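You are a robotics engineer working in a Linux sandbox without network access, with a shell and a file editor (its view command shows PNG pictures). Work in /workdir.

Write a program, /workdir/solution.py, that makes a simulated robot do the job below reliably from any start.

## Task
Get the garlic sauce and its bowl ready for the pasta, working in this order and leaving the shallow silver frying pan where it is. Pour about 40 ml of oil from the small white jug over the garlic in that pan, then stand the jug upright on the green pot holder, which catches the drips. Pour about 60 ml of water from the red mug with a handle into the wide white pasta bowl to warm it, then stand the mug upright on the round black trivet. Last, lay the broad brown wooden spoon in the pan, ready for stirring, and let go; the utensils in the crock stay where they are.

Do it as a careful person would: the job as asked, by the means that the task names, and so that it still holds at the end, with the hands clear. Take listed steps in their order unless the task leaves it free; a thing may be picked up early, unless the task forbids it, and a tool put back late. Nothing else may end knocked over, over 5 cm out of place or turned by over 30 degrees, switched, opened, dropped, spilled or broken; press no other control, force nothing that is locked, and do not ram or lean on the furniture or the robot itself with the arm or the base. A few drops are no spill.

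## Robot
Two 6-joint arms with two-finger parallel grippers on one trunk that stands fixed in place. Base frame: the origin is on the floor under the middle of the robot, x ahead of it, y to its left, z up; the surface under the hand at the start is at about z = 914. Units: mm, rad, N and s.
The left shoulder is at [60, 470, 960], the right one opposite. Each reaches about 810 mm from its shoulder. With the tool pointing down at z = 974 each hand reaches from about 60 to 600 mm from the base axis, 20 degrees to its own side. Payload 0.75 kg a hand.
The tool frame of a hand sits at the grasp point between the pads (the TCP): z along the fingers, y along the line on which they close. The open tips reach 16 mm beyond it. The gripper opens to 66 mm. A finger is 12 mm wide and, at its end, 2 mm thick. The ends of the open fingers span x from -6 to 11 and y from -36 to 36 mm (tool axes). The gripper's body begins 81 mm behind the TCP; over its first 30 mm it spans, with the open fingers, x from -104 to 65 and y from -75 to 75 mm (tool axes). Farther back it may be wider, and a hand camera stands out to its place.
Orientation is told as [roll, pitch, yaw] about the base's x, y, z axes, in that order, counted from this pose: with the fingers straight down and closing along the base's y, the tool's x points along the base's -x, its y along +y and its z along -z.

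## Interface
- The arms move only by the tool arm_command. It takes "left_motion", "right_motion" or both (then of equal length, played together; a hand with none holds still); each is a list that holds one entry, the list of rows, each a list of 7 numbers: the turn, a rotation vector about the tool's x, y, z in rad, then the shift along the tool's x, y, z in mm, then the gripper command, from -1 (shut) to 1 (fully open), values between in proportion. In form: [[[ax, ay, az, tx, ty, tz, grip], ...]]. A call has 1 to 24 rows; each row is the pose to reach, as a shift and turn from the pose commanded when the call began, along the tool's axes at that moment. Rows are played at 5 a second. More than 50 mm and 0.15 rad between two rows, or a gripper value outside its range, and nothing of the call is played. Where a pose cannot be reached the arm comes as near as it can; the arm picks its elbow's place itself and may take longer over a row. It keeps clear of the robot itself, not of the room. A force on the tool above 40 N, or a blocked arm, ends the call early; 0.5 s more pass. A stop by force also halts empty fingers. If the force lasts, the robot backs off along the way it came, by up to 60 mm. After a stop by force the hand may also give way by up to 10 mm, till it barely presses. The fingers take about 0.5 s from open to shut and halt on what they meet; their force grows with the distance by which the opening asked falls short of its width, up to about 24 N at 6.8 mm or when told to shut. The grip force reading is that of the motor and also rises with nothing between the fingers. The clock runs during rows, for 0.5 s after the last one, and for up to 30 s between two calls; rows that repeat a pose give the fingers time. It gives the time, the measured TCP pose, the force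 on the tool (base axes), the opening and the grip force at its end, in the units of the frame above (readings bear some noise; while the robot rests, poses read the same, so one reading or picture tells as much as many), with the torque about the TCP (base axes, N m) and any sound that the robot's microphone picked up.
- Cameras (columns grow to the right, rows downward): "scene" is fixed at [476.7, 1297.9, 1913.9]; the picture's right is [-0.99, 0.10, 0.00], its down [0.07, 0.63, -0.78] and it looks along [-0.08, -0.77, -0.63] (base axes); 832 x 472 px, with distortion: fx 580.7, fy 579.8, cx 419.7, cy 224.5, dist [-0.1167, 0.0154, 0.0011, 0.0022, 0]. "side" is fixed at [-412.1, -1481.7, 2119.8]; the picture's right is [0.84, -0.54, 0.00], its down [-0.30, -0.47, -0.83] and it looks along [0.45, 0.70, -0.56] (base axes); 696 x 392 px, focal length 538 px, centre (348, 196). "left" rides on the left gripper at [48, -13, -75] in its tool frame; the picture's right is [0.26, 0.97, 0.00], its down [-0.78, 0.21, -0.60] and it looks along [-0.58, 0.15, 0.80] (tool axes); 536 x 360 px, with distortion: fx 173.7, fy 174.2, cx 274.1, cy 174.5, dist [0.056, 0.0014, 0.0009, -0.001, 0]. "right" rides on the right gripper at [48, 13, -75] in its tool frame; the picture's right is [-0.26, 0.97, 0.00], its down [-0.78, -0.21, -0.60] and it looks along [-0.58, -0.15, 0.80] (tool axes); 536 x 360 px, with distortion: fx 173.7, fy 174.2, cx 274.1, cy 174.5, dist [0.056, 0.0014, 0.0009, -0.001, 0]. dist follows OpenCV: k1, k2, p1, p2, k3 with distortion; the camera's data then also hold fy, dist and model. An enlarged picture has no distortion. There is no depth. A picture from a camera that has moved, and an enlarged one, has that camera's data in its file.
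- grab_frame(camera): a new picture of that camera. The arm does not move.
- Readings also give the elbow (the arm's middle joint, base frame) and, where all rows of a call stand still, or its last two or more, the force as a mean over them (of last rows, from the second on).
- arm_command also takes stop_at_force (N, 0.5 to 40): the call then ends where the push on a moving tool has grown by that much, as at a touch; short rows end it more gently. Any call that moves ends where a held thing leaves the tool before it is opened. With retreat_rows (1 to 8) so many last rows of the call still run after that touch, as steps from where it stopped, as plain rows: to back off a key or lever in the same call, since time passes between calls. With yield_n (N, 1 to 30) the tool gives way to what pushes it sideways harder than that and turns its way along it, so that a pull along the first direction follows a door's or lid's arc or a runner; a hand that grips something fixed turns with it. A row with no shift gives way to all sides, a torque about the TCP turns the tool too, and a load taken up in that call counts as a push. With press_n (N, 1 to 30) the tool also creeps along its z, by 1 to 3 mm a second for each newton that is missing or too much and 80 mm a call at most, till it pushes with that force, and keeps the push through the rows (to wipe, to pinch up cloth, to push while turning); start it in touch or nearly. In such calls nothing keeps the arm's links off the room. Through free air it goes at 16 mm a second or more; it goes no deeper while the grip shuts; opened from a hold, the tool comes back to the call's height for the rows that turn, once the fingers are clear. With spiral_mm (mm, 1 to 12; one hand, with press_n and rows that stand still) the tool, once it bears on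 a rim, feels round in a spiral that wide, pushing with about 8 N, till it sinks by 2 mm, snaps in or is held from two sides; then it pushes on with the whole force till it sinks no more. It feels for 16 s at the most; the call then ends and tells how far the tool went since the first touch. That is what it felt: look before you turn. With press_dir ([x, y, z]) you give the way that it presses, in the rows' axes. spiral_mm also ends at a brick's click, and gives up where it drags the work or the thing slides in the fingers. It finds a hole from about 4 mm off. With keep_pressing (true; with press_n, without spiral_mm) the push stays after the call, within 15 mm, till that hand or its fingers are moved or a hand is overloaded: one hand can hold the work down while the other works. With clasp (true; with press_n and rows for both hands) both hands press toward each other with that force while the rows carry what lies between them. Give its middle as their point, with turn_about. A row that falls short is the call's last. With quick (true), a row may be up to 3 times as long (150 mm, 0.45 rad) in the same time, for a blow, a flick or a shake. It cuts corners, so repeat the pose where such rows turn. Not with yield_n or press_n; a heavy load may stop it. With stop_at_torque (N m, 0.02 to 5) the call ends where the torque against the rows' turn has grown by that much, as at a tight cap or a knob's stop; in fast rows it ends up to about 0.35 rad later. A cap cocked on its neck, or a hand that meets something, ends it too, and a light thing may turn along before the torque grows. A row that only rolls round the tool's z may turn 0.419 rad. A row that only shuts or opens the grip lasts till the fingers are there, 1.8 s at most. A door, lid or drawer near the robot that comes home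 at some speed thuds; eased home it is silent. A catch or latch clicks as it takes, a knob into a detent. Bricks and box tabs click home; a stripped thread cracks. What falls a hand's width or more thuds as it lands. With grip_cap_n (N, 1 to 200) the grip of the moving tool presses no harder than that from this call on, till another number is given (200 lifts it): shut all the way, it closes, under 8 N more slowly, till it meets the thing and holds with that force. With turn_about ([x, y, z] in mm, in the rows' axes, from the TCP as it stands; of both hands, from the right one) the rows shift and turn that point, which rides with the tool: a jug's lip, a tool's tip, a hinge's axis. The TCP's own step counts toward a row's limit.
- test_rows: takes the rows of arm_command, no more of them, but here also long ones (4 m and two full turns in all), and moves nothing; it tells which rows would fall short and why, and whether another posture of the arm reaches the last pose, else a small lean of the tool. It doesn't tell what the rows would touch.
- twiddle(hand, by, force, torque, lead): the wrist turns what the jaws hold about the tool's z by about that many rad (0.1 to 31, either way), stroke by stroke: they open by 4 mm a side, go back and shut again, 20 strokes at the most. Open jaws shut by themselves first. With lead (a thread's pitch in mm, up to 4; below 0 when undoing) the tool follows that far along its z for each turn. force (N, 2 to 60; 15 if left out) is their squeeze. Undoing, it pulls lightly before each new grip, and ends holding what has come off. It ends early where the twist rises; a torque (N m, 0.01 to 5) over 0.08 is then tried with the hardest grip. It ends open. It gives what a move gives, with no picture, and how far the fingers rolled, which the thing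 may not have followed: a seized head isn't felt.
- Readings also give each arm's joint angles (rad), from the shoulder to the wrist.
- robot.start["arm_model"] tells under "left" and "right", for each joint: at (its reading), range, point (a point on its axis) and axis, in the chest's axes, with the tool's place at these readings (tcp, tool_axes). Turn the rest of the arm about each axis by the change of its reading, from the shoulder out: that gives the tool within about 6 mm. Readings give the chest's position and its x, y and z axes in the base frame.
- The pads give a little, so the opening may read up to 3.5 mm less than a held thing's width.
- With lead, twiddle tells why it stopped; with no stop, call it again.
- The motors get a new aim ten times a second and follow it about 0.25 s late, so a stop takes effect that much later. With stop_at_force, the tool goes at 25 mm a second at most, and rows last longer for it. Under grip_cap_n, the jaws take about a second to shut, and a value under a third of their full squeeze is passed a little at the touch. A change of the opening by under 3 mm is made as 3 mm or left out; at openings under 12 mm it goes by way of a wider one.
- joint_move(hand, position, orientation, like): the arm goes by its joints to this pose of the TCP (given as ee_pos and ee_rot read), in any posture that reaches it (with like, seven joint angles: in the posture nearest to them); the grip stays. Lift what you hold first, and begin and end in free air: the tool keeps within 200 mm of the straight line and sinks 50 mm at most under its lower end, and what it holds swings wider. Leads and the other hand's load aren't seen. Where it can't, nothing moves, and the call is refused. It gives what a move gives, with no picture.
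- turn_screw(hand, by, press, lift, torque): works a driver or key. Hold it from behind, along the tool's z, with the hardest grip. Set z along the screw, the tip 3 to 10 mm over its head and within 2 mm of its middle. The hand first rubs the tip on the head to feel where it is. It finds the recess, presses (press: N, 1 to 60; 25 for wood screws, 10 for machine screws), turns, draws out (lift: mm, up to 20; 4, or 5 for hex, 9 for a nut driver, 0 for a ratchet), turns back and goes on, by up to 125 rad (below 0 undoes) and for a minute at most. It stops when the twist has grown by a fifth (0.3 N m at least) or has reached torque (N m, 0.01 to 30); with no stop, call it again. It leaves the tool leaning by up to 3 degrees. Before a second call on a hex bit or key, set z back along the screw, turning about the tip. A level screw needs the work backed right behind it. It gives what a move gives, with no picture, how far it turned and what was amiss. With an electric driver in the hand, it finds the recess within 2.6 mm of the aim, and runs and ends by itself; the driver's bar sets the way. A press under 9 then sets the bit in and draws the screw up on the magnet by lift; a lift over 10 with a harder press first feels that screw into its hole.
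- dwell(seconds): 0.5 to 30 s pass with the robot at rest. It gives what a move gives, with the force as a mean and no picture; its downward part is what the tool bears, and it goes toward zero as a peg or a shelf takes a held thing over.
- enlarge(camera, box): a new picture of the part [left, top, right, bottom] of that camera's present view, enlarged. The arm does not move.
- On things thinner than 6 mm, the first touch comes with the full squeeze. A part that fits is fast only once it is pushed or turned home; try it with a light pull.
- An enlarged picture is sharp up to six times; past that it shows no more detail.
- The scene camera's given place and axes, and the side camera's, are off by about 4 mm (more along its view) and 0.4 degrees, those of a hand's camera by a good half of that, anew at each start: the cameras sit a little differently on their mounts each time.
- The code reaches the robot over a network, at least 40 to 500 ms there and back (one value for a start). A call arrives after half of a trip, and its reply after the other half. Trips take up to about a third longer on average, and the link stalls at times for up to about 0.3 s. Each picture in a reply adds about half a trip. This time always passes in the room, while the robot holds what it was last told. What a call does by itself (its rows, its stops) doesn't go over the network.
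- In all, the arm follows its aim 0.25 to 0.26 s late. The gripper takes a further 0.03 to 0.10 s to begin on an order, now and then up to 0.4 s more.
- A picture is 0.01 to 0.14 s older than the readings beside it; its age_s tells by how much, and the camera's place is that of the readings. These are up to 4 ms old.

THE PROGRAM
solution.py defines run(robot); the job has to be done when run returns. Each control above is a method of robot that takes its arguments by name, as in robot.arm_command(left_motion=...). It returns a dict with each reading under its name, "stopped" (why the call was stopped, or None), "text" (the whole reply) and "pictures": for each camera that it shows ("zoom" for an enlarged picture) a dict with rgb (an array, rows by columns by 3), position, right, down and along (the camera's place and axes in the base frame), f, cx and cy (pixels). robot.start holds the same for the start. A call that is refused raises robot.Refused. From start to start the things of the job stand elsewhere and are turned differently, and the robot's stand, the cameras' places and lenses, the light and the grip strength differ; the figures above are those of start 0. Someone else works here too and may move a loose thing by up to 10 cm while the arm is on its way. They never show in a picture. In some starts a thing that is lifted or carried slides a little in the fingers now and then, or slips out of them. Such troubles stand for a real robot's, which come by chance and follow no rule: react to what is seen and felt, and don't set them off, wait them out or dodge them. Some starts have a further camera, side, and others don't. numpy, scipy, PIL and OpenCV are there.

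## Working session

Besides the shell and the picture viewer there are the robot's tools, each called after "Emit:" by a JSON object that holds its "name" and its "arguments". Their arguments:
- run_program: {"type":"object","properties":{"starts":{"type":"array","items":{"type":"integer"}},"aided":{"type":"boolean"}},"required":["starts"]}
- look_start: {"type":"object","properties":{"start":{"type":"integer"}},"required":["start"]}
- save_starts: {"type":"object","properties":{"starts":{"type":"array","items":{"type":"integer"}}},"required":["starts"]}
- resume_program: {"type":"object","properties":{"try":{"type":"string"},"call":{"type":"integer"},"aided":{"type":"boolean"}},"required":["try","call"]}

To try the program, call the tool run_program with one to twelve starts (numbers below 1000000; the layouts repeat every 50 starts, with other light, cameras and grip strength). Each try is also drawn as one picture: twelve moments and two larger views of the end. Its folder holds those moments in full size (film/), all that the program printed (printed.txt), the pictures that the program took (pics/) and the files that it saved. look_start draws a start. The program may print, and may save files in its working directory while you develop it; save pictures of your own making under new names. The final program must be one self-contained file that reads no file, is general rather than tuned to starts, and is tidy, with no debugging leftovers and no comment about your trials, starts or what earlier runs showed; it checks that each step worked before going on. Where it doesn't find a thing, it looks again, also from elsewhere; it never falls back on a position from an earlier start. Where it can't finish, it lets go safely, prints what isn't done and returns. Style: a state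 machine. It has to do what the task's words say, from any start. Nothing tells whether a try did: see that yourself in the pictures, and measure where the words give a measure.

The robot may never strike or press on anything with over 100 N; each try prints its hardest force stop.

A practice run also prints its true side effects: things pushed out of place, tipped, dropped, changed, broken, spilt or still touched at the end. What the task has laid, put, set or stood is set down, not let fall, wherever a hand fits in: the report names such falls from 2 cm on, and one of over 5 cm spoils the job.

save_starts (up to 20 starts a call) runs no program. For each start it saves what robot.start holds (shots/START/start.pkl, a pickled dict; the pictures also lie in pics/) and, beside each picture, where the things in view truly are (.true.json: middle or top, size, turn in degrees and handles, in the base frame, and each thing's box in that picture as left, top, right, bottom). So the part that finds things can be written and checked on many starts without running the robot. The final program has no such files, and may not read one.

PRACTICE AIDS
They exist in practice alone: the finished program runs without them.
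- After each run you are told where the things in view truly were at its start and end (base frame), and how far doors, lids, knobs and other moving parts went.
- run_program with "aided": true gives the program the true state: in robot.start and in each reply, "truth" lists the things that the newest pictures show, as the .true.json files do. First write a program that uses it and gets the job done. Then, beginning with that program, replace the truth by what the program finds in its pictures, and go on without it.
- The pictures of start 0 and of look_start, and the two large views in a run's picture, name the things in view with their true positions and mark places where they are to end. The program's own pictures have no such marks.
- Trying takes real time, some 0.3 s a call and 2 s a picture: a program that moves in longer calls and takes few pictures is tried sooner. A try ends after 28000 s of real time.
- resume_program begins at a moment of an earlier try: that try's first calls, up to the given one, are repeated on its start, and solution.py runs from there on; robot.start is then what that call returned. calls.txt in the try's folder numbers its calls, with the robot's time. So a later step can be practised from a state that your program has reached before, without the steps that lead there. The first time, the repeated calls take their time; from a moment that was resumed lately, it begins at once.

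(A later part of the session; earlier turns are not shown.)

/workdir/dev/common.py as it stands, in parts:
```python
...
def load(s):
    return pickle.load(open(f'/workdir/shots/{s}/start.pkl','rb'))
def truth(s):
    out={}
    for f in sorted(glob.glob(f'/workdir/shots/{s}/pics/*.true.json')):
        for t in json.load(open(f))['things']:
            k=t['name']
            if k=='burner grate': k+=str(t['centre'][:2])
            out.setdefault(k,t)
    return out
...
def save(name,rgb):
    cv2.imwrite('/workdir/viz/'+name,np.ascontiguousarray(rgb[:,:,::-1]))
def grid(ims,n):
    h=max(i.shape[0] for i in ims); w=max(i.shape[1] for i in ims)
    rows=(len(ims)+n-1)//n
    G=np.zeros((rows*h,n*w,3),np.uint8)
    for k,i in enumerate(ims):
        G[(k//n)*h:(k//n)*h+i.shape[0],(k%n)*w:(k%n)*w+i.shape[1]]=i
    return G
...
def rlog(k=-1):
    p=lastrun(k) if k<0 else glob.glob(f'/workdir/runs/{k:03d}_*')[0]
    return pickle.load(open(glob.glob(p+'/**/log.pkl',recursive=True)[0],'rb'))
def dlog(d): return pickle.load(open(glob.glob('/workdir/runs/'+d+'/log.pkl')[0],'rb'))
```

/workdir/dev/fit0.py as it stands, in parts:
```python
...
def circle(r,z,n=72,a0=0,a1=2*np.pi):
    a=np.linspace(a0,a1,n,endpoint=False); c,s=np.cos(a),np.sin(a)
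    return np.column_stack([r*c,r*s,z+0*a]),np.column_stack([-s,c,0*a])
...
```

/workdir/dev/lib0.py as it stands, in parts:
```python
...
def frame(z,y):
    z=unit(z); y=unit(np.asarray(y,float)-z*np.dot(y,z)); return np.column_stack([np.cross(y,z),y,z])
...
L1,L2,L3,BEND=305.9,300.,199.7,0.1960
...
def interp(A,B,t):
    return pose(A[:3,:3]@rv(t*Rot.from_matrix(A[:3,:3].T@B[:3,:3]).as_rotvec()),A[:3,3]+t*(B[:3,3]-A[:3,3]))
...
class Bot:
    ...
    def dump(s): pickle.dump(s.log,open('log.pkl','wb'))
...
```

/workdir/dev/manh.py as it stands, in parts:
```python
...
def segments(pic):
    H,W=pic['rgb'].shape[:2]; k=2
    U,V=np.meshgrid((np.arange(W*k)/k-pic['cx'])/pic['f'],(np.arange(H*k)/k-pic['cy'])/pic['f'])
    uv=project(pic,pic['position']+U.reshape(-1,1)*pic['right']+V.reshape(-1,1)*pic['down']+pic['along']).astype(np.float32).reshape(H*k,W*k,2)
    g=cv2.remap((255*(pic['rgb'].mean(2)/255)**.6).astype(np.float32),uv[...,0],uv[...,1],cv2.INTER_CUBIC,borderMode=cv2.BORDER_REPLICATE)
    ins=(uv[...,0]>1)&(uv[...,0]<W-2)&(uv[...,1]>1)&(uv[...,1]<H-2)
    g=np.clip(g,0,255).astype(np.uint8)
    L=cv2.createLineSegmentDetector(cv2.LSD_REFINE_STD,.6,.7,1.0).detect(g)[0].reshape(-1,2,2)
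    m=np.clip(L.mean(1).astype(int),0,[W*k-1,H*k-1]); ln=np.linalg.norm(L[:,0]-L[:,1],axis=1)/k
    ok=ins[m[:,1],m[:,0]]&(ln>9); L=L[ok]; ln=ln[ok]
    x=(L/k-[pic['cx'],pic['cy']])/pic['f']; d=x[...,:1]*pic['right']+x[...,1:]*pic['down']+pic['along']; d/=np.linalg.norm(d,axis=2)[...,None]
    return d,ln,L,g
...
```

View /workdir/viz/a.png

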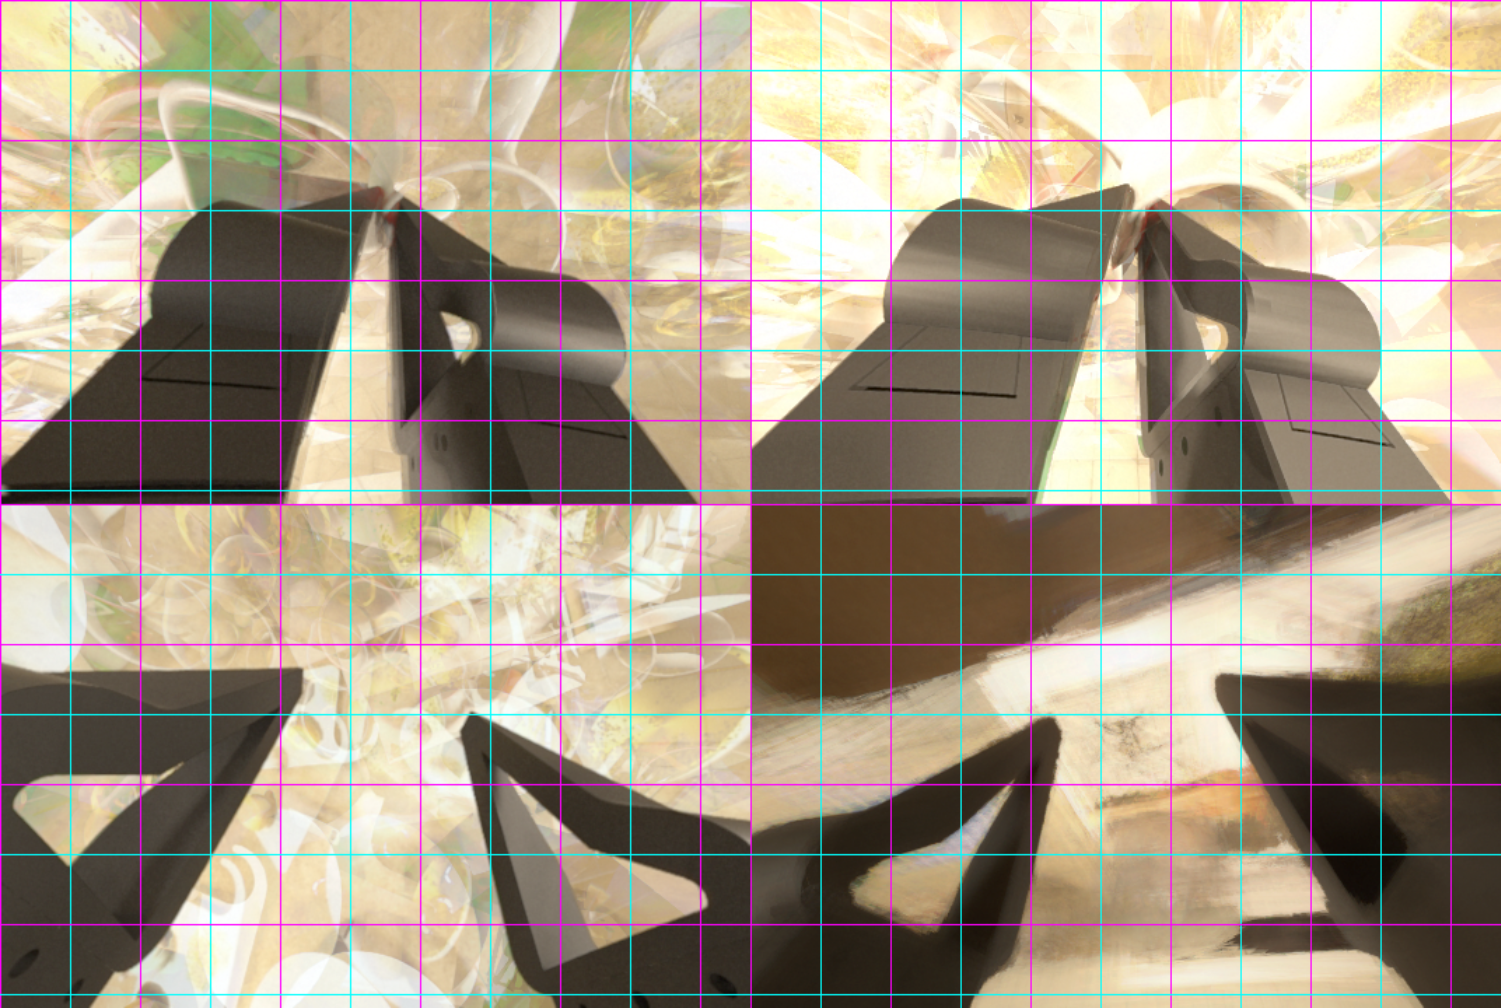

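```bash
mkdir -p /workdir/src; cd /workdir/src; cat > a_geometry.py <<'E'
"""Oil over the garlic, water into the pasta bowl, wooden spoon into the pan.

Lengths are in mm, angles in rad, volumes in ml. A pose is a 4 x 4 matrix in the base frame.
"""
from collections import namedtuple
from functools import cached_property

import cv2
import numpy as np
from scipy.interpolate import PchipInterpolator
from scipy.optimize import least_squares
from scipy.spatial.transform import Rotation

COUNTER = 914.0
X, Y, Z = np.eye(3)
inv = np.linalg.inv
norm = np.linalg.norm


class Trouble(Exception):
    """A step did not work and has to be done again."""


# ---------------------------------------------------------------- geometry

def rot(vector):
    vector = np.asarray(vector, float)
    return Rotation.from_rotvec(vector.reshape(-1, 3)).as_matrix().reshape(vector.shape + (3,))


def rotvec(matrix):
    return Rotation.from_matrix(matrix).as_rotvec()


def pose(rotation=np.eye(3), position=(0, 0, 0)):
    rotation, position = np.asarray(rotation), np.asarray(position)
    result = np.zeros(np.broadcast_shapes(rotation.shape[:-2], position.shape[:-1]) + (4, 4))
    result[..., :3, :3], result[..., :3, 3], result[..., 3, 3] = rotation, position, 1
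    return result


def spin(axis, angle):
    return rot(np.multiply.outer(angle, axis))


def apply(frame, points):
    return np.asarray(points, float) @ np.swapaxes(frame[..., :3, :3], -1, -2) + (
        frame[..., None, :3, 3] if frame.ndim > 2 else frame[:3, 3])


def shifted(frame, step):
    return pose(frame[..., :3, :3], frame[..., :3, 3] + step)


def turned(frame, vector, pivot):
    rotation = rot(vector)
    return pose(rotation @ frame[:3, :3], pivot + rotation @ (frame[:3, 3] - pivot))


def difference(a, b):
    """The turn and the shift, in base axes, that lead from pose a to pose b."""
    return np.r_[rotvec(b[:3, :3] @ a[:3, :3].T), b[:3, 3] - a[:3, 3]]


def nudged(frame, twist):
    return pose(rot(twist[:3]) @ frame[:3, :3], frame[:3, 3] + twist[3:])


def between(a, b, mm, rad):
    """Evenly spaced poses after a, up to b."""
    twist = difference(a, b)
    count = int(max(norm(twist[:3]) / rad, norm(twist[3:]) / mm)) + 1
    steps = np.outer(np.arange(1, count + 1) / count, twist)
    return pose(rot(steps[:, :3]) @ a[:3, :3], a[:3, 3] + steps[:, 3:])


def unit(vectors):
    return vectors / (norm(vectors, axis=-1, keepdims=True) + 1e-12)


def wrap(angle):
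    return (angle + np.pi) % (2 * np.pi) - np.pi


def bearing(vector):
    return np.arctan2(vector[..., 1], vector[..., 0])


def polar(radius, angle, height=0.0):
    return np.stack(np.broadcast_arrays(radius * np.cos(angle), radius * np.sin(angle), height), -1)


def around(count):
    return np.linspace(-np.pi, np.pi, count, endpoint=False)


def tilt_of(frame):
    return np.arccos(np.clip(frame[2, 2], -1, 1))


def upright(frame):
    return pose(spin(Z, bearing(frame[:3, 0])), frame[:3, 3])


# ---------------------------------------------------------------- kinematics

SHOULDER = {"left": np.array([60.0, 470.0, 960.0]), "right": np.array([60.0, -470.0, 960.0])}
MIRROR = {"left": -1, "right": 1}
UPPER_ARM, FOREARM, HAND_LENGTH, ELBOW_BEND = 305.9, 300.0, 199.7, 0.196
JOINT_MIN = np.array([-3.054, -1.815, 0.035, -3.054, -1.8326, -3.054])
JOINT_MAX = np.array([3.054, 1.2217, 3.107, 3.054, 2.199, 3.054])
DOWN = np.diag([-1.0, 1.0, -1.0])


def inverse_kinematics(side, tools):
    """Both wrist postures for each tool pose, and how many rad each stays inside its limits."""
    reach = tools[..., :3, 3] - HAND_LENGTH * tools[..., :3, 2] - SHOULDER[side]
    distance = norm(reach, axis=-1)
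    cosine = (distance ** 2 - UPPER_ARM ** 2 - FOREARM ** 2) / (2 * UPPER_ARM * FOREARM)
    elbow, waist = np.arccos(np.clip(cosine, -1, 1)), bearing(reach)
    lift = np.arccos(reach[..., 2] / distance) - np.arctan2(FOREARM * np.sin(elbow), UPPER_ARM + FOREARM * np.cos(elbow))
    wrist = np.swapaxes(spin(Z, waist) @ spin(Y, lift + elbow), -1, -2) @ tools[..., :3, :3]
    bend, mirror = np.arccos(np.clip(wrist[..., 2, 2], -1, 1)), MIRROR[side]
    joints = np.stack([np.stack([mirror * waist, lift - ELBOW_BEND, elbow + ELBOW_BEND,
                                 mirror * bearing(s * wrist[..., :2, 2]), s * bend,
                                 mirror * np.arctan2(s * wrist[..., 2, 1], -s * wrist[..., 2, 0])], -1)
                       for s in (1, -1)], -2)
    slack = np.minimum(joints - JOINT_MIN, JOINT_MAX - joints).min(-1)
    stretch = (UPPER_ARM + FOREARM - distance) / 100
    return joints, np.minimum(slack, np.minimum(stretch, bend - 0.1)[..., None])


def skeleton(side, joints):
    """Shoulder, elbow and wrist, and the axes of the six joints."""
    mirror = MIRROR[side]
    waist = spin(Z, mirror * joints[..., 0])
    forearm = waist @ spin(Y, joints[..., 1] + joints[..., 2])
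    elbow = SHOULDER[side] + UPPER_ARM * (waist @ spin(Y, joints[..., 1] + ELBOW_BEND))[..., 2]
    rolled = forearm @ spin(Z, mirror * joints[..., 3])
    hand = rolled @ spin(Y, joints[..., 4])
    points = np.stack(np.broadcast_arrays(SHOULDER[side], elbow, elbow + FOREARM * forearm[..., 2]), -2)
    axes = [mirror * waist[..., 2], waist[..., 1], waist[..., 1], mirror * forearm[..., 2], rolled[..., 1],
            mirror * hand[..., 2]]
    return points, np.stack(axes, -2)


E
cat > b_pictures.py <<'E'
# ---------------------------------------------------------------- pictures

ANY, RED = 0, 1    # kinds of edge: any change of colour, or red on the inner side
Outline = namedtuple("Outline", "points tangents outward kinds")
Fit = namedtuple("Fit", "pose support spread")


def joined(outlines):
    return Outline(*(np.concatenate(parts) for parts in zip(*outlines)))


def outline_of(points, tangents, outward, kind=ANY, keep=None):
    parts = (points, unit(tangents), np.broadcast_to(outward, points.shape), np.full(len(points), kind))
    return Outline(*(part if keep is None else part[keep] for part in parts))


def moved(outline, frame):
    rotation = frame[:3, :3].T
    return Outline(apply(frame, outline.points), outline.tangents @ rotation, outline.outward @ rotation, outline.kinds)


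class Picture:
    """A picture with its camera model; `hidden` tells which points the robot's own body covers."""
    DIRECTIONS = 16

    def __init__(self, data):
        self.rgb = np.asarray(data["rgb"], np.uint8)
        self.size = np.array(self.rgb.shape[1::-1])
        self.focal = np.array([data["f"], data.get("fy") or data["f"]], float)
        self.centre = np.array([data["cx"], data["cy"]], float)
        self.distortion = np.array(data["dist"] if data.get("dist") is not None else np.zeros(5), float)
        self.pose = pose(np.column_stack([data["right"], data["down"], data["along"]]), data["position"])
        self.hidden = lambda points: np.zeros(points.shape[:-1], bool)
        self._edge_maps = {}

    @property
    def eye(self):
        return self.pose[:3, 3]

    def project(self, points):
        local = (points - self.eye) @ self.pose[:3, :3]
        x, y = np.moveaxis(np.clip(local[..., :2] / np.maximum(local[..., 2:], 1.0), -2, 2), -1, 0)
        k1, k2, p1, p2, k3 = self.distortion
        square = x * x + y * y
        gain = 1 + square * (k1 + square * (k2 + square * k3))
        return self.centre + self.focal * np.stack([x * gain + 2 * p1 * x * y + p2 * (square + 2 * x * x),
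                                                    y * gain + 2 * p2 * x * y + p1 * (square + 2 * y * y)], -1)

    def shows(self, points):
        pixels = self.project(points)
        return ((pixels > 3) & (pixels < self.size - 4)).all(-1) & ~self.hidden(points)

    def sample(self, image, pixels):
        pixels = pixels.astype(np.float32)
        return cv2.remap(image, pixels[..., 0], pixels[..., 1], cv2.INTER_LINEAR, borderMode=cv2.BORDER_REPLICATE)

    @cached_property
    def colour(self):
        """Log brightness, redness and yellowness: their steps hardly depend on the light."""
        logs = np.log(cv2.GaussianBlur(self.rgb.astype(np.float32), (0, 0), 0.8 if self.distortion.any() else 1.2) + 12)
        return np.dstack([logs.mean(2), 2.5 * (logs[..., 0] - logs[..., 1]), 2.5 * (logs[..., 1] - logs[..., 2])])

    def edge_map(self, slack):
        """Strength (0 to 1) of the edges within `slack` pixels, by kind and direction."""
        if not self._edge_maps:
            across, down = (cv2.Sobel(self.colour, cv2.CV_32F, k, 1 - k) / 8 for k in (1, 0))
            half = self.DIRECTIONS // 2
            slopes = [across * np.float32(np.cos(a)) + down * np.float32(np.sin(a)) for a in around(self.DIRECTIONS)[:half]]
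            sizes = [cv2.sqrt(cv2.transform(s * s, np.ones((1, 3), np.float32))) for s in slopes]
            plain = [(sizes[k] - 2 * sizes[k - half // 2]) / (sizes[k] + 0.03) for k in range(half)]
            red = [(sign * slopes[k][..., 1] - 2 * abs(slopes[k - half // 2][..., 1])) / (abs(slopes[k][..., 1]) + 0.1)
                   for sign in (-1, 1) for k in range(half)]
            self._edge_maps[0] = (255 * np.clip(plain + plain + red, 0, 1)).astype(np.uint8)
        if slack not in self._edge_maps:
            kernel = cv2.getStructuringElement(cv2.MORPH_ELLIPSE, (slack // 2 * 2 + 1,) * 2)
            self._edge_maps[slack] = np.array([cv2.GaussianBlur(cv2.dilate(layer, kernel), (0, 0), slack / 2)
                                               for layer in self._edge_maps[0]])
        return self._edge_maps[slack]

    def normals(self, outline):
        """Where an outline lies in the picture, and its outward normals there."""
        pixels = self.project(outline.points)
        along = unit(self.project(outline.points + 0.3 * outline.tangents) - pixels)
        normals = along[:, ::-1] * [1, -1]
        outward = self.project(outline.points + 0.3 * outline.outward) - pixels
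        return pixels, normals * np.where((normals * outward).sum(1) < 0, -1, 1)[:, None]

    def edge_strength(self, pixels, normals, kinds, slack):
        direction = np.round((bearing(normals) + np.pi) / (2 * np.pi) * self.DIRECTIONS).astype(int) % self.DIRECTIONS
        index = np.clip(np.round(pixels).astype(int), 0, self.size - 1)
        return self.edge_map(slack)[kinds * self.DIRECTIONS + direction, index[..., 1], index[..., 0]] / 255

    def nearest_edges(self, pixels, normals, kinds, span):
        """The offset along each normal to the best edge within `span` pixels, and its weight."""
        offsets = np.arange(-span - 0.5, span + 0.6, 0.5)
        slopes = 2 * np.gradient(self.sample(self.colour, pixels[:, None] + normals[:, None] * offsets[:, None]), axis=1)
        strength = np.where(kinds[:, None] == RED, np.maximum(-slopes[..., 1], 0) / 2, norm(slopes, axis=2))
        rows = np.arange(len(pixels))
        best = np.clip((strength * np.exp(-0.7 * (offsets / span) ** 2)).argmax(1), 1, len(offsets) - 2)
        before, peak, after = (strength[rows, best + k] for k in (-1, 0, 1))
        refinement = np.clip((before - after) / (2 * (before - 2 * peak + after) - 1e-9), -1, 1)
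        return offsets[best] + refinement / 2, np.minimum(peak / 0.04, 1) * (peak >= np.maximum(before, after))


def visible_outline(picture, shape, frame):
    outline = moved(shape.outline(apply(inv(frame), picture.eye)), frame)
    shown = picture.shows(outline.points)
    return Outline(*(part[shown] for part in outline))


def linearised(picture, shape, frame, pivot):
    """A shape's edges in a picture, and how they move with a twist about the pivot."""
    outline = visible_outline(picture, shape, frame)
    if len(outline.points) < 20:
        return None
    pixels, normals = picture.normals(outline)
    motions = [np.cross(axis, outline.points - pivot) for axis in (X, Y, Z)] + [X, Y, Z]
    slopes = np.stack([(picture.project(outline.points + 1e-3 * m) - pixels) / 1e-3 for m in motions], -1)
    return pixels, normals, outline.kinds, slopes


def fit_shape(picture, shape, guess, doubt, search=True):
    """Lay a shape's outline onto a picture. `doubt` is the guess's spread: three turns, three shifts."""
    doubt, twist = np.asarray(doubt, float), np.zeros(6)
    origin = apply(guess, shape.middle)

    def placed():
        return shifted(turned(guess, twist[:3], origin), twist[3:])

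    random = np.random.default_rng(0)
    for slack in (8, 4, 2) if search else ():
        edges = linearised(picture, shape, placed(), origin + twist[3:])
        if edges is None:
            return Fit(guess, 0.0, doubt)
        pixels, normals, kinds, slopes = edges
        leverage = norm(slopes, axis=1).mean(0)
        if slack > 2 and (doubt * leverage).max() < slack:
            continue
        width = doubt if not twist.any() else np.minimum(doubt, 2.5 * slack / leverage)
        trials = np.vstack([np.zeros(6), random.normal(size=(2500, 6)) * width])
        for _ in range(5):
            strength = picture.edge_strength(pixels + np.einsum("nij,kj->kni", slopes, trials), normals, kinds, slack)
            best = trials[np.argsort(0.002 * (((twist + trials) / doubt) ** 2).sum(1) - strength.mean(1))[:25]]
            trials = np.vstack([best, np.repeat(best, 20, 0) + random.normal(size=(500, 6)) * best.std(0) * 0.5])
        twist = twist + best[0]
    for span in (4, 3, 2, 2):
        edges = linearised(picture, shape, placed(), origin + twist[3:])
        if edges is None:
            return Fit(guess, 0.0, doubt)
        pixels, normals, kinds, slopes = edges
        offsets, weights = picture.nearest_edges(pixels, normals, kinds, span)
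        slopes, step = np.einsum("ni,nij->nj", normals, slopes), np.zeros(6)
        for _ in range(6):
            trust = weights / (1 + ((offsets - slopes @ step) / (0.35 * span)) ** 2) ** 2
            information = (slopes.T * trust) @ slopes + np.diag(4 / doubt ** 2)
            step = np.linalg.solve(information, (slopes.T * trust) @ offsets - 4 * twist / doubt ** 2)
        twist = twist + step
    support = picture.edge_strength(pixels + normals * (slopes @ step)[:, None], normals, kinds, 1).mean()
    return Fit(placed(), support, np.sqrt(np.diag(inv(information))))


E
cat > c_shapes.py <<'E'
# ---------------------------------------------------------------- shapes

def tube(line, eye, half_width, half_depth):
    """Both sides of a thin bar along a line, as seen from the eye; its width lies along y."""
    tangents = np.gradient(line, axis=0)
    side = unit(np.cross(tangents, line - eye))
    reach = np.hypot(half_width * side[:, 1], half_depth * norm(side[:, ::2], axis=1))[:, None]
    return np.vstack([line + reach * side, line - reach * side]), np.vstack([tangents] * 2), np.vstack([side, -side])


class Vessel:
    """A round vessel. Its origin is the middle of its foot, and its handle points along x."""

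    def __init__(self, name, profile, wall, floor, spout, handle, section, kind):
        heights, radii = np.transpose(profile)
        self.name, self.wall, self.floor, self.spout, self.section, self.kind = name, wall, floor, spout, section, kind
        self.height, self.belly, self.profile = heights[-1], radii.max(), PchipInterpolator(heights, radii)
        self.middle = 0.6 * self.height * Z
        bend = PchipInterpolator(np.linspace(0, 1, len(handle)), handle)(np.linspace(0, 1, 30))
        self.handle = np.insert(bend, 1, 0, axis=1)

    def radius(self, height, angle):
        height = np.clip(height, 0, self.height)
        flare = np.clip((height - self.height + 21) / 21, 0, 1) ** 1.5
        return self.profile(height) + self.spout * flare * np.exp(-(wrap(angle - np.pi) / 0.4) ** 2)

    def rim(self, angle):
        return polar(self.radius(self.height, angle) - self.wall / 2, angle, self.height - self.wall / 2)

    def depth_inside(self, points, eye):
        """How deep the lines of sight from these points to the eye run inside the vessel's outer skin."""
        way = points[:, None] + unit(eye - points)[:, None] * np.linspace(2, 100, 34)[:, None]
        depth = self.radius(way[..., 2], bearing(way)) - norm(way[..., :2], axis=-1)
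        return np.where((way[..., 2] > 0) & (way[..., 2] < self.height - self.wall / 2), depth, np.nan)

    def outline(self, eye):
        facing, distance = bearing(eye), norm(eye[:2])
        sides = []
        heights = np.linspace(4, self.height - 5, 28)
        radii = self.profile(heights)
        cosine = (radii - self.profile(heights, 1) * (heights - eye[2])) / distance
        for sign in (1, -1):
            angles = facing + sign * np.arccos(np.clip(cosine, -1, 1))
            line = polar(radii, angles, heights)
            round_there = self.radius(heights, angles) < radii + 0.3
            sides.append(outline_of(line, np.gradient(line, axis=0), polar(1, angles), self.kind, (abs(cosine) < 1) & round_there))
        angles = facing + np.linspace(-1.3, 1.3, 24)
        sides.append(outline_of(polar(self.profile(1.5), angles, 1.5), polar(1, angles + np.pi / 2), polar(1, angles), self.kind))
        sides.append(outline_of(*tube(self.handle, eye, *self.section), self.kind))
        body = joined(sides)
        clear = ~(self.depth_inside(body.points, eye) > 0.7).any(1)
        angles = around(64)
        line, tangents = self.rim(angles), self.rim(angles + 0.01) - self.rim(angles - 0.01)
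        side = unit(np.cross(tangents, eye - line))
        far_side = (polar(1, angles) * unit(eye - line)).sum(1) < 0.1
        outer = outline_of(line + side * self.wall / 2, tangents, side, self.kind, far_side)
        if self.kind == RED:
            inner = outline_of(polar(self.belly - RED_BAND[0], angles, self.height - RED_BAND[1]), tangents, -side, RED)
        else:
            inner = outline_of(line - side * self.wall / 2, tangents, -side)
        return joined([Outline(*(part[clear] for part in body)), outer, inner])


RED_BAND = [1.5, 0.2]
JUG = Vessel("jug", [(0, 27.2), (4, 29.2), (12, 31.7), (22, 34.9), (32, 37.3), (42, 37.0), (54, 34.5), (66, 31.6),
                     (78, 29.4), (88, 29.9), (99.7, 30.5)], wall=3.0, floor=4.0, spout=9.9,
             handle=[(33, 83.3), (38, 85), (46, 86.3), (55, 85), (63, 80), (68.5, 72), (70.3, 63), (68, 54), (63, 45),
                     (56, 37), (48, 30.5), (41, 28)], section=(6.2, 4.2), kind=ANY)
MUG = Vessel("mug", [(0, 37.5), (3, 39), (95, 39)], wall=3.5, floor=5.0, spout=0.0,
             handle=[(42, 78), (52, 80), (63, 78), (71, 69), (73, 57), (70, 44), (62, 33), (52, 27), (42, 24)],
             section=(6.8, 4.2), kind=RED)


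E
cat > /workdir/dev/lib.py <<'E'
import sys,glob,pickle,time
sys.path.insert(0,'/workdir/dev')
for _f in sorted(glob.glob('/workdir/src/[a-y]_*.py')): exec(compile(open(_f).read(),_f,'exec'))
from common import *
np.set_printoptions(precision=2,suppress=True,linewidth=170)
def axis_of(t,off):
    a=np.radians(t['yaw']); return pose(spin(Z,a),[*(np.array(t['centre'][:2])-off*np.array([np.cos(a),np.sin(a)])),t['foot_top_z'][0]])
def tpose(T,v): return axis_of(T['milk jug'],17) if v is JUG else axis_of(T['mug'],19)
def dots(pic,P,col=(0,255,255),k=1,im=None,gam=.7):
    if im is None: im=cv2.resize((255*(pic.rgb/255.)**gam).astype(np.uint8),None,fx=k,fy=k,interpolation=cv2.INTER_CUBIC)
    for u in pic.project(P):
        if np.abs(u).max()<5000: cv2.circle(im,tuple(np.round(((u+.5)*k-.5)*8).astype(int)),7,col,-1,cv2.LINE_AA,3)
    return im
def show(pic,shape,T,**kw): return dots(pic,visible_outline(pic,shape,T).points,**kw)
E
cd /workdir/dev; cat > t1.py <<'E'
from lib import *
G=[];V=[]
for k,s,idx in ((4,1,(0,1,2,3,5,9,11,15)),(5,8,(0,1,2,3,4))):
    L=rlog(k)
    for i in idx:
        p=Picture(L[i]['pic']); v=JUG if 'jug' in L[i]['tag'] else MUG; g=tpose(truth(s),v); t=time.time()
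        f=fit_shape(p,v,g,[.005,.005,.05,5,5,3] if p.focal[0]>1000 else [.05,.05,.07,10,10,10])
        print(k,i,v.name,'sup %.2f'%f.support,np.degrees(difference(g,f.pose)[:3]),difference(g,f.pose)[3:],np.degrees(f.spread[:3]),f.spread[3:],'%.1fs'%(time.time()-t))
        G.append(show(p,v,f.pose)[:360,(p.size[0]-536)//2:][:,:536]); V.append((v.name,L[i]['pic'],f.pose))
pickle.dump(V,open('views.pkl','wb'))
save('a.png',grid(G[1:],4))
E
python3 t1.py
```

```text
4 0 jug sup 0.34 [-0.02 -0.06 -0.27] [ 3.85  2.86 -0.77] [0.09 0.08 0.21] [0.13 0.95 1.08] 0.4s
4 1 mug sup 0.32 [ 0.    0.02 -2.71] [ 2.41  1.16 -0.27] [0.13 0.14 0.39] [0.12 1.16 1.21] 0.3s
4 2 jug sup 0.45 [-0.01  0.04 -0.46] [-2.58  1.79  1.24] [0.13 0.12 0.28] [0.49 1.12 1.  ] 0.2s
4 3 mug sup 0.32 [-0.   -0.02  1.05] [-1.94  3.71  0.73] [0.14 0.14 0.45] [0.58 0.92 0.86] 0.2s
4 5 jug sup 0.46 [ 2.31  0.73 -0.34] [ 2.   10.44 -2.75] [0.36 0.43 0.25] [0.25 0.24 0.35] 0.2s
4 9 jug sup 0.45 [ 1.52  1.05 -0.8 ] [ 0.85  8.42 -6.88] [0.16 0.19 0.18] [0.19 0.21 0.31] 0.2s
4 11 mug sup 0.38 [-0.7  -3.77  0.51] [ 6.64  5.71 -5.4 ] [0.33 0.38 0.25] [0.22 0.19 0.36] 0.2s
4 15 mug sup 0.33 [-0.36  0.48 -1.14] [-1.92  4.37 -6.46] [0.16 0.22 0.18] [0.33 0.2  0.32] 0.2s
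5 0 jug sup 0.44 [-0.47 -0.34 -4.62] [-4.84 -2.57  1.62] [1.24 0.85 0.22] [0.46 0.69 0.27] 0.2s
5 1 mug sup 0.51 [ 1.39 -1.21 -4.26] [-2.35 -0.13  3.1 ] [0.65 1.16 0.24] [0.53 0.31 0.17] 0.2s
5 2 jug sup 0.38 [-1.57  1.05 -4.83] [-7.29 -4.53  5.07] [0.21 0.23 0.22] [0.13 0.18 0.27] 0.2s
5 3 jug sup 0.41 [-2.16 -3.9  -0.96] [ 5.47 -1.87  9.3 ] [0.17 0.12 0.64] [0.12 0.26 0.05] 0.2s
5 4 mug sup 0.30 [-0.1  -4.29 -2.65] [-0.18 -4.94  7.85] [0.15 0.2  0.66] [0.16 0.29 0.08] 0.2s
```

View /workdir/viz/a.png

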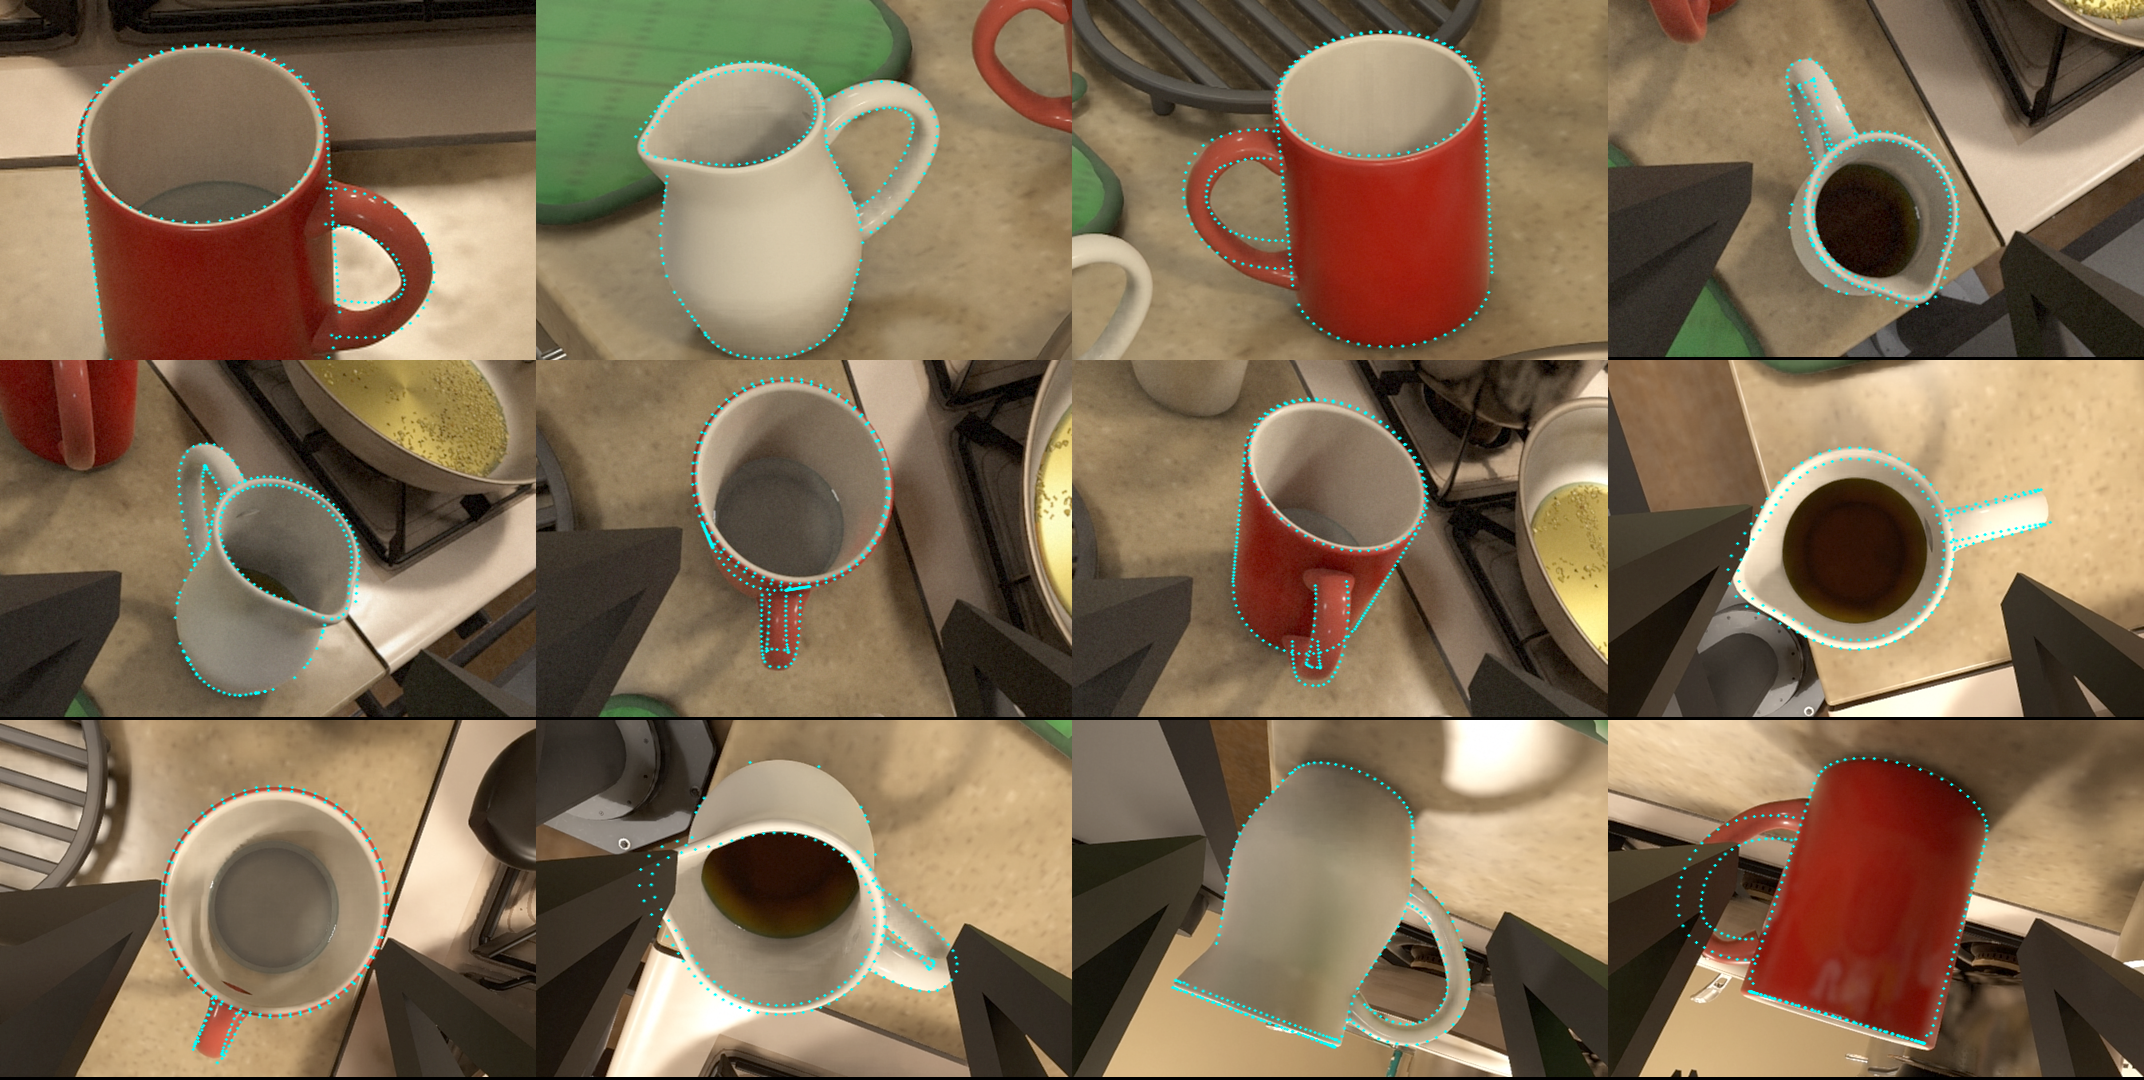

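```bash
cd /workdir/dev; python3 herr2.py; python3 - <<'E'
from circ import *
out=pickle.load(open('herr.pkl','rb'))
for s,q,A,B,sd,k,p in out:
    if s==17: print(q.round(1),'tcp',(B-A)[:3,3].round(0),'tool',(A[:3,:3].T@(B-A)[:3,3]).round(0),'wrist',((B-A)[:3,3]-200*(B-A)[:3,2]).round(0))
E
```

```text
3 rot joints [ 0.44 -0.03 -0.03 -1.22 -1.    1.2 ] rms [0.54 0.51 0.18]
3 rot world [ 0.23 -1.12  0.77] rms [0.52 0.61 0.54]
3 rot world+tool [ 0.84 -1.51 -0.14 -0.26 -0.09 -1.27] rms [0.48 0.43 0.39]
3 pos tool [-1.59  2.2   0.39] rms [2.67 2.49 3.41]
3 pos tool+world [-3.33  1.64  5.19 -2.32 -1.14  5.12] rms [2.84 1.09 3.36]
3 pos joints+tool [ 0.46 -2.31  1.88 -0.63 -2.51 -0.   -3.21  1.68  9.93] rms [2.61 1.31 1.91]
3 all [ 0.01 -0.94  0.7  -1.08 -1.07  0.09 -3.26  1.53  6.23 -2.54 -4.32  1.73 -0.26 -0.22 -0.74] rms [2.32 1.79 0.69 2.45 0.94 2.29]
17 rot joints [ 2.58  0.49  0.49 -7.12 -0.25 -0.87] rms [0.57 0.83 0.62]
17 rot world [ 6.5  -2.9  -1.51] rms [0.99 1.66 1.05]
17 rot world+tool [ 6.3  -2.43  0.12 -0.69  0.53  1.75] rms [0.79 1.48 1.07]
17 pos tool [0.58 5.75 1.96] rms [3.86 3.62 6.34]
17 pos tool+world [-2.08  6.99  0.45  4.74 -1.1   0.79] rms [3.68 3.05 6.31]
17 pos joints+tool [ 2.21  0.53 -0.75 -6.08 -0.22 -0.   -1.48  6.18  1.22] rms [3.34 2.34 3.  ]
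17 all [ 2.11 -0.08  0.99 -6.71 -0.29 -0.43 -2.53  6.02  3.14  2.5  -5.02  9.11  0.36 -0.23  0.92] rms [2.27 2.99 2.57 3.17 2.13 2.23]
[ 0.8  0.2  0.9  0.   1.8 -2.8] tcp [ 4. -7.  1.] tool [6. 4. 1.] wrist [ -9. -25.   1.]
[ 0.8  0.1  1.2 -0.2  1.  -2.3] tcp [  4. -10.   2.] tool [3. 9. 5.] wrist [ -4. -19.   1.]
[ 0.8 -0.1  1.3 -0.2  1.9 -2. ] tcp [ 8. -4.  2.] tool [ 6.  6. -1.] wrist [ -7. -20.  -3.]
[ 0.3  0.3  0.7 -0.3  1.9  1.7] tcp [-9.  4. 10.] tool [ -6.   6. -11.] wrist [-15. -13.   3.]
[0.2 0.  1.2 0.1 1.6 0.7] tcp [ 6.  7. -1.] tool [-8.  3.  2.] wrist [  4. -16.  -0.]
[ 0.3  0.   1.3 -0.2  1.  -2.3] tcp [ 10. -13.   5.] tool [ 2. 16.  5.] wrist [ 10. -25.   5.]
[0.3 0.1 1.3 0.4 1.3 1.9] tcp [-1. -0. -9.] tool [-4.  4.  8.] wrist [ -5. -20.  -1.]
[ 0.3 -0.4  1.9 -0.1  0.8  2.1] tcp [-1. -3. -2.] tool [2. 3. 1.] wrist [ -5. -16.  -4.]
[ 0.6 -0.4  1.9  0.3  0.7 -3. ] tcp [-8. -7. -6.] tool [-9.  7.  4.] wrist [-14. -17.  -2.]
[ 0.3  0.1  1.1  0.1  1.6 -2.6] tcp [ 5. -3. -3.] tool [4. 3. 5.] wrist [  2. -26.  -0.]
[ 0.7 -0.   1.4  0.5  1.3 -2.9] tcp [  4. -10.  -2.] tool [6. 4. 8.] wrist [ -4. -29.  11.]
[ 0.5 -0.4  1.9  0.4  1.   1.7] tcp [ -4.   4. -10.] tool [-7.  8.  3.] wrist [-8. -8. -3.]
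[ 0.9 -0.1  1.5  0.1  1.1 -2.7] tcp [ 0. -7. -1.] tool [2. 5. 4.] wrist [-13. -21.   2.]
[ 0.4  0.   1.4 -0.7  1.  -2.9] tcp [ 1. -9. 11.] tool [12.  2. -7.] wrist [ -4. -17.  -2.]
```

```bash
cd /workdir/dev; cat > t1.py <<'E'
from lib import *
from scipy.optimize import minimize
def comp(L,q):
    S=np.array([l['pic']['rgb'] for l in L]); return np.percentile(S,q,axis=0).astype(np.uint8)
L1=dlog('007_start1'); L2=dlog('007_start17'); L3=dlog('009_start3')[2:]
D=[(comp(L1,90),5,85),(comp(L2,90),5,150),(comp(L3,90),66,110)]
p=Picture(L1[0]['pic']); U,V=np.meshgrid(np.arange(2,536,4.),np.arange(2,360,4.))
x=cv2.undistortPoints(np.stack([U,V],-1).reshape(-1,1,2),np.array([[p.focal[0],0,p.centre[0]],[0,p.focal[1],p.centre[1]],[0,0,1]]),p.distortion).reshape(-1,2)
Rm=np.column_stack([[.26,.97,0],[-.78,.21,-.6],[-.58,.15,.8]]); Rm=Rotation.from_matrix(Rm).as_matrix(); d=np.c_[x,np.ones(len(x))]@Rm.T; eye=np.array([48,-13,-75.])
zs=np.linspace(-72,16,45); KZ=[-72,-56,-44,-36,16]
def depth(par,gap):
    w,a,b=[np.interp(zs,KZ,k) for k in par.reshape(3,5)]
    t=(zs-eye[2])/np.maximum(d[:,2:],1e-3); x=eye[0]+t*d[:,:1]; y=abs(eye[1]+t*d[:,1:2])-gap/2
    return (np.minimum(w-abs(x),np.minimum(y-a,b-y))/t*174).max(1)
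M=[]
for im,gap,th in D:
    m=(cv2.GaussianBlur(im,(0,0),1).max(2)<th).astype(np.uint8); m[:110]=0
    cs,_=cv2.findContours(m,cv2.RETR_EXTERNAL,cv2.CHAIN_APPROX_NONE); m=cv2.drawContours(0*m,[c for c in cs if cv2.contourArea(c)>5000],-1,1,-1); M.append(m[2::4,2::4].ravel())
p0=np.array([27,27,24,20,6, 6,6,5,4,0, 28,28,26,18,2.])
def res(par): return np.concatenate([np.tanh(depth(par,gap)/5)-(2.*m-1) for (im,gap,th),m in zip(D,M)]+[(par-p0)/4])
r=least_squares(res,p0,diff_step=.01,max_nfev=25); print(r.x.reshape(3,5)); G=[]
for (im,gap,th),m in zip(D,M):
    k=cv2.resize(depth(r.x,gap).reshape(U.shape).astype(np.float32),(536,360))>0; im=im.copy(); im[cv2.Canny(k.astype(np.uint8)*255,50,100)>0]=(0,255,255); G.append(im)
save('a.png',grid(G,3))
E
python3 t1.py
```

```text
[[25.54 21.25 26.46 21.72  8.12]
 [12.15  8.82  7.84  7.52  1.46]
 [28.18 28.71 33.01 23.03  6.96]]
```

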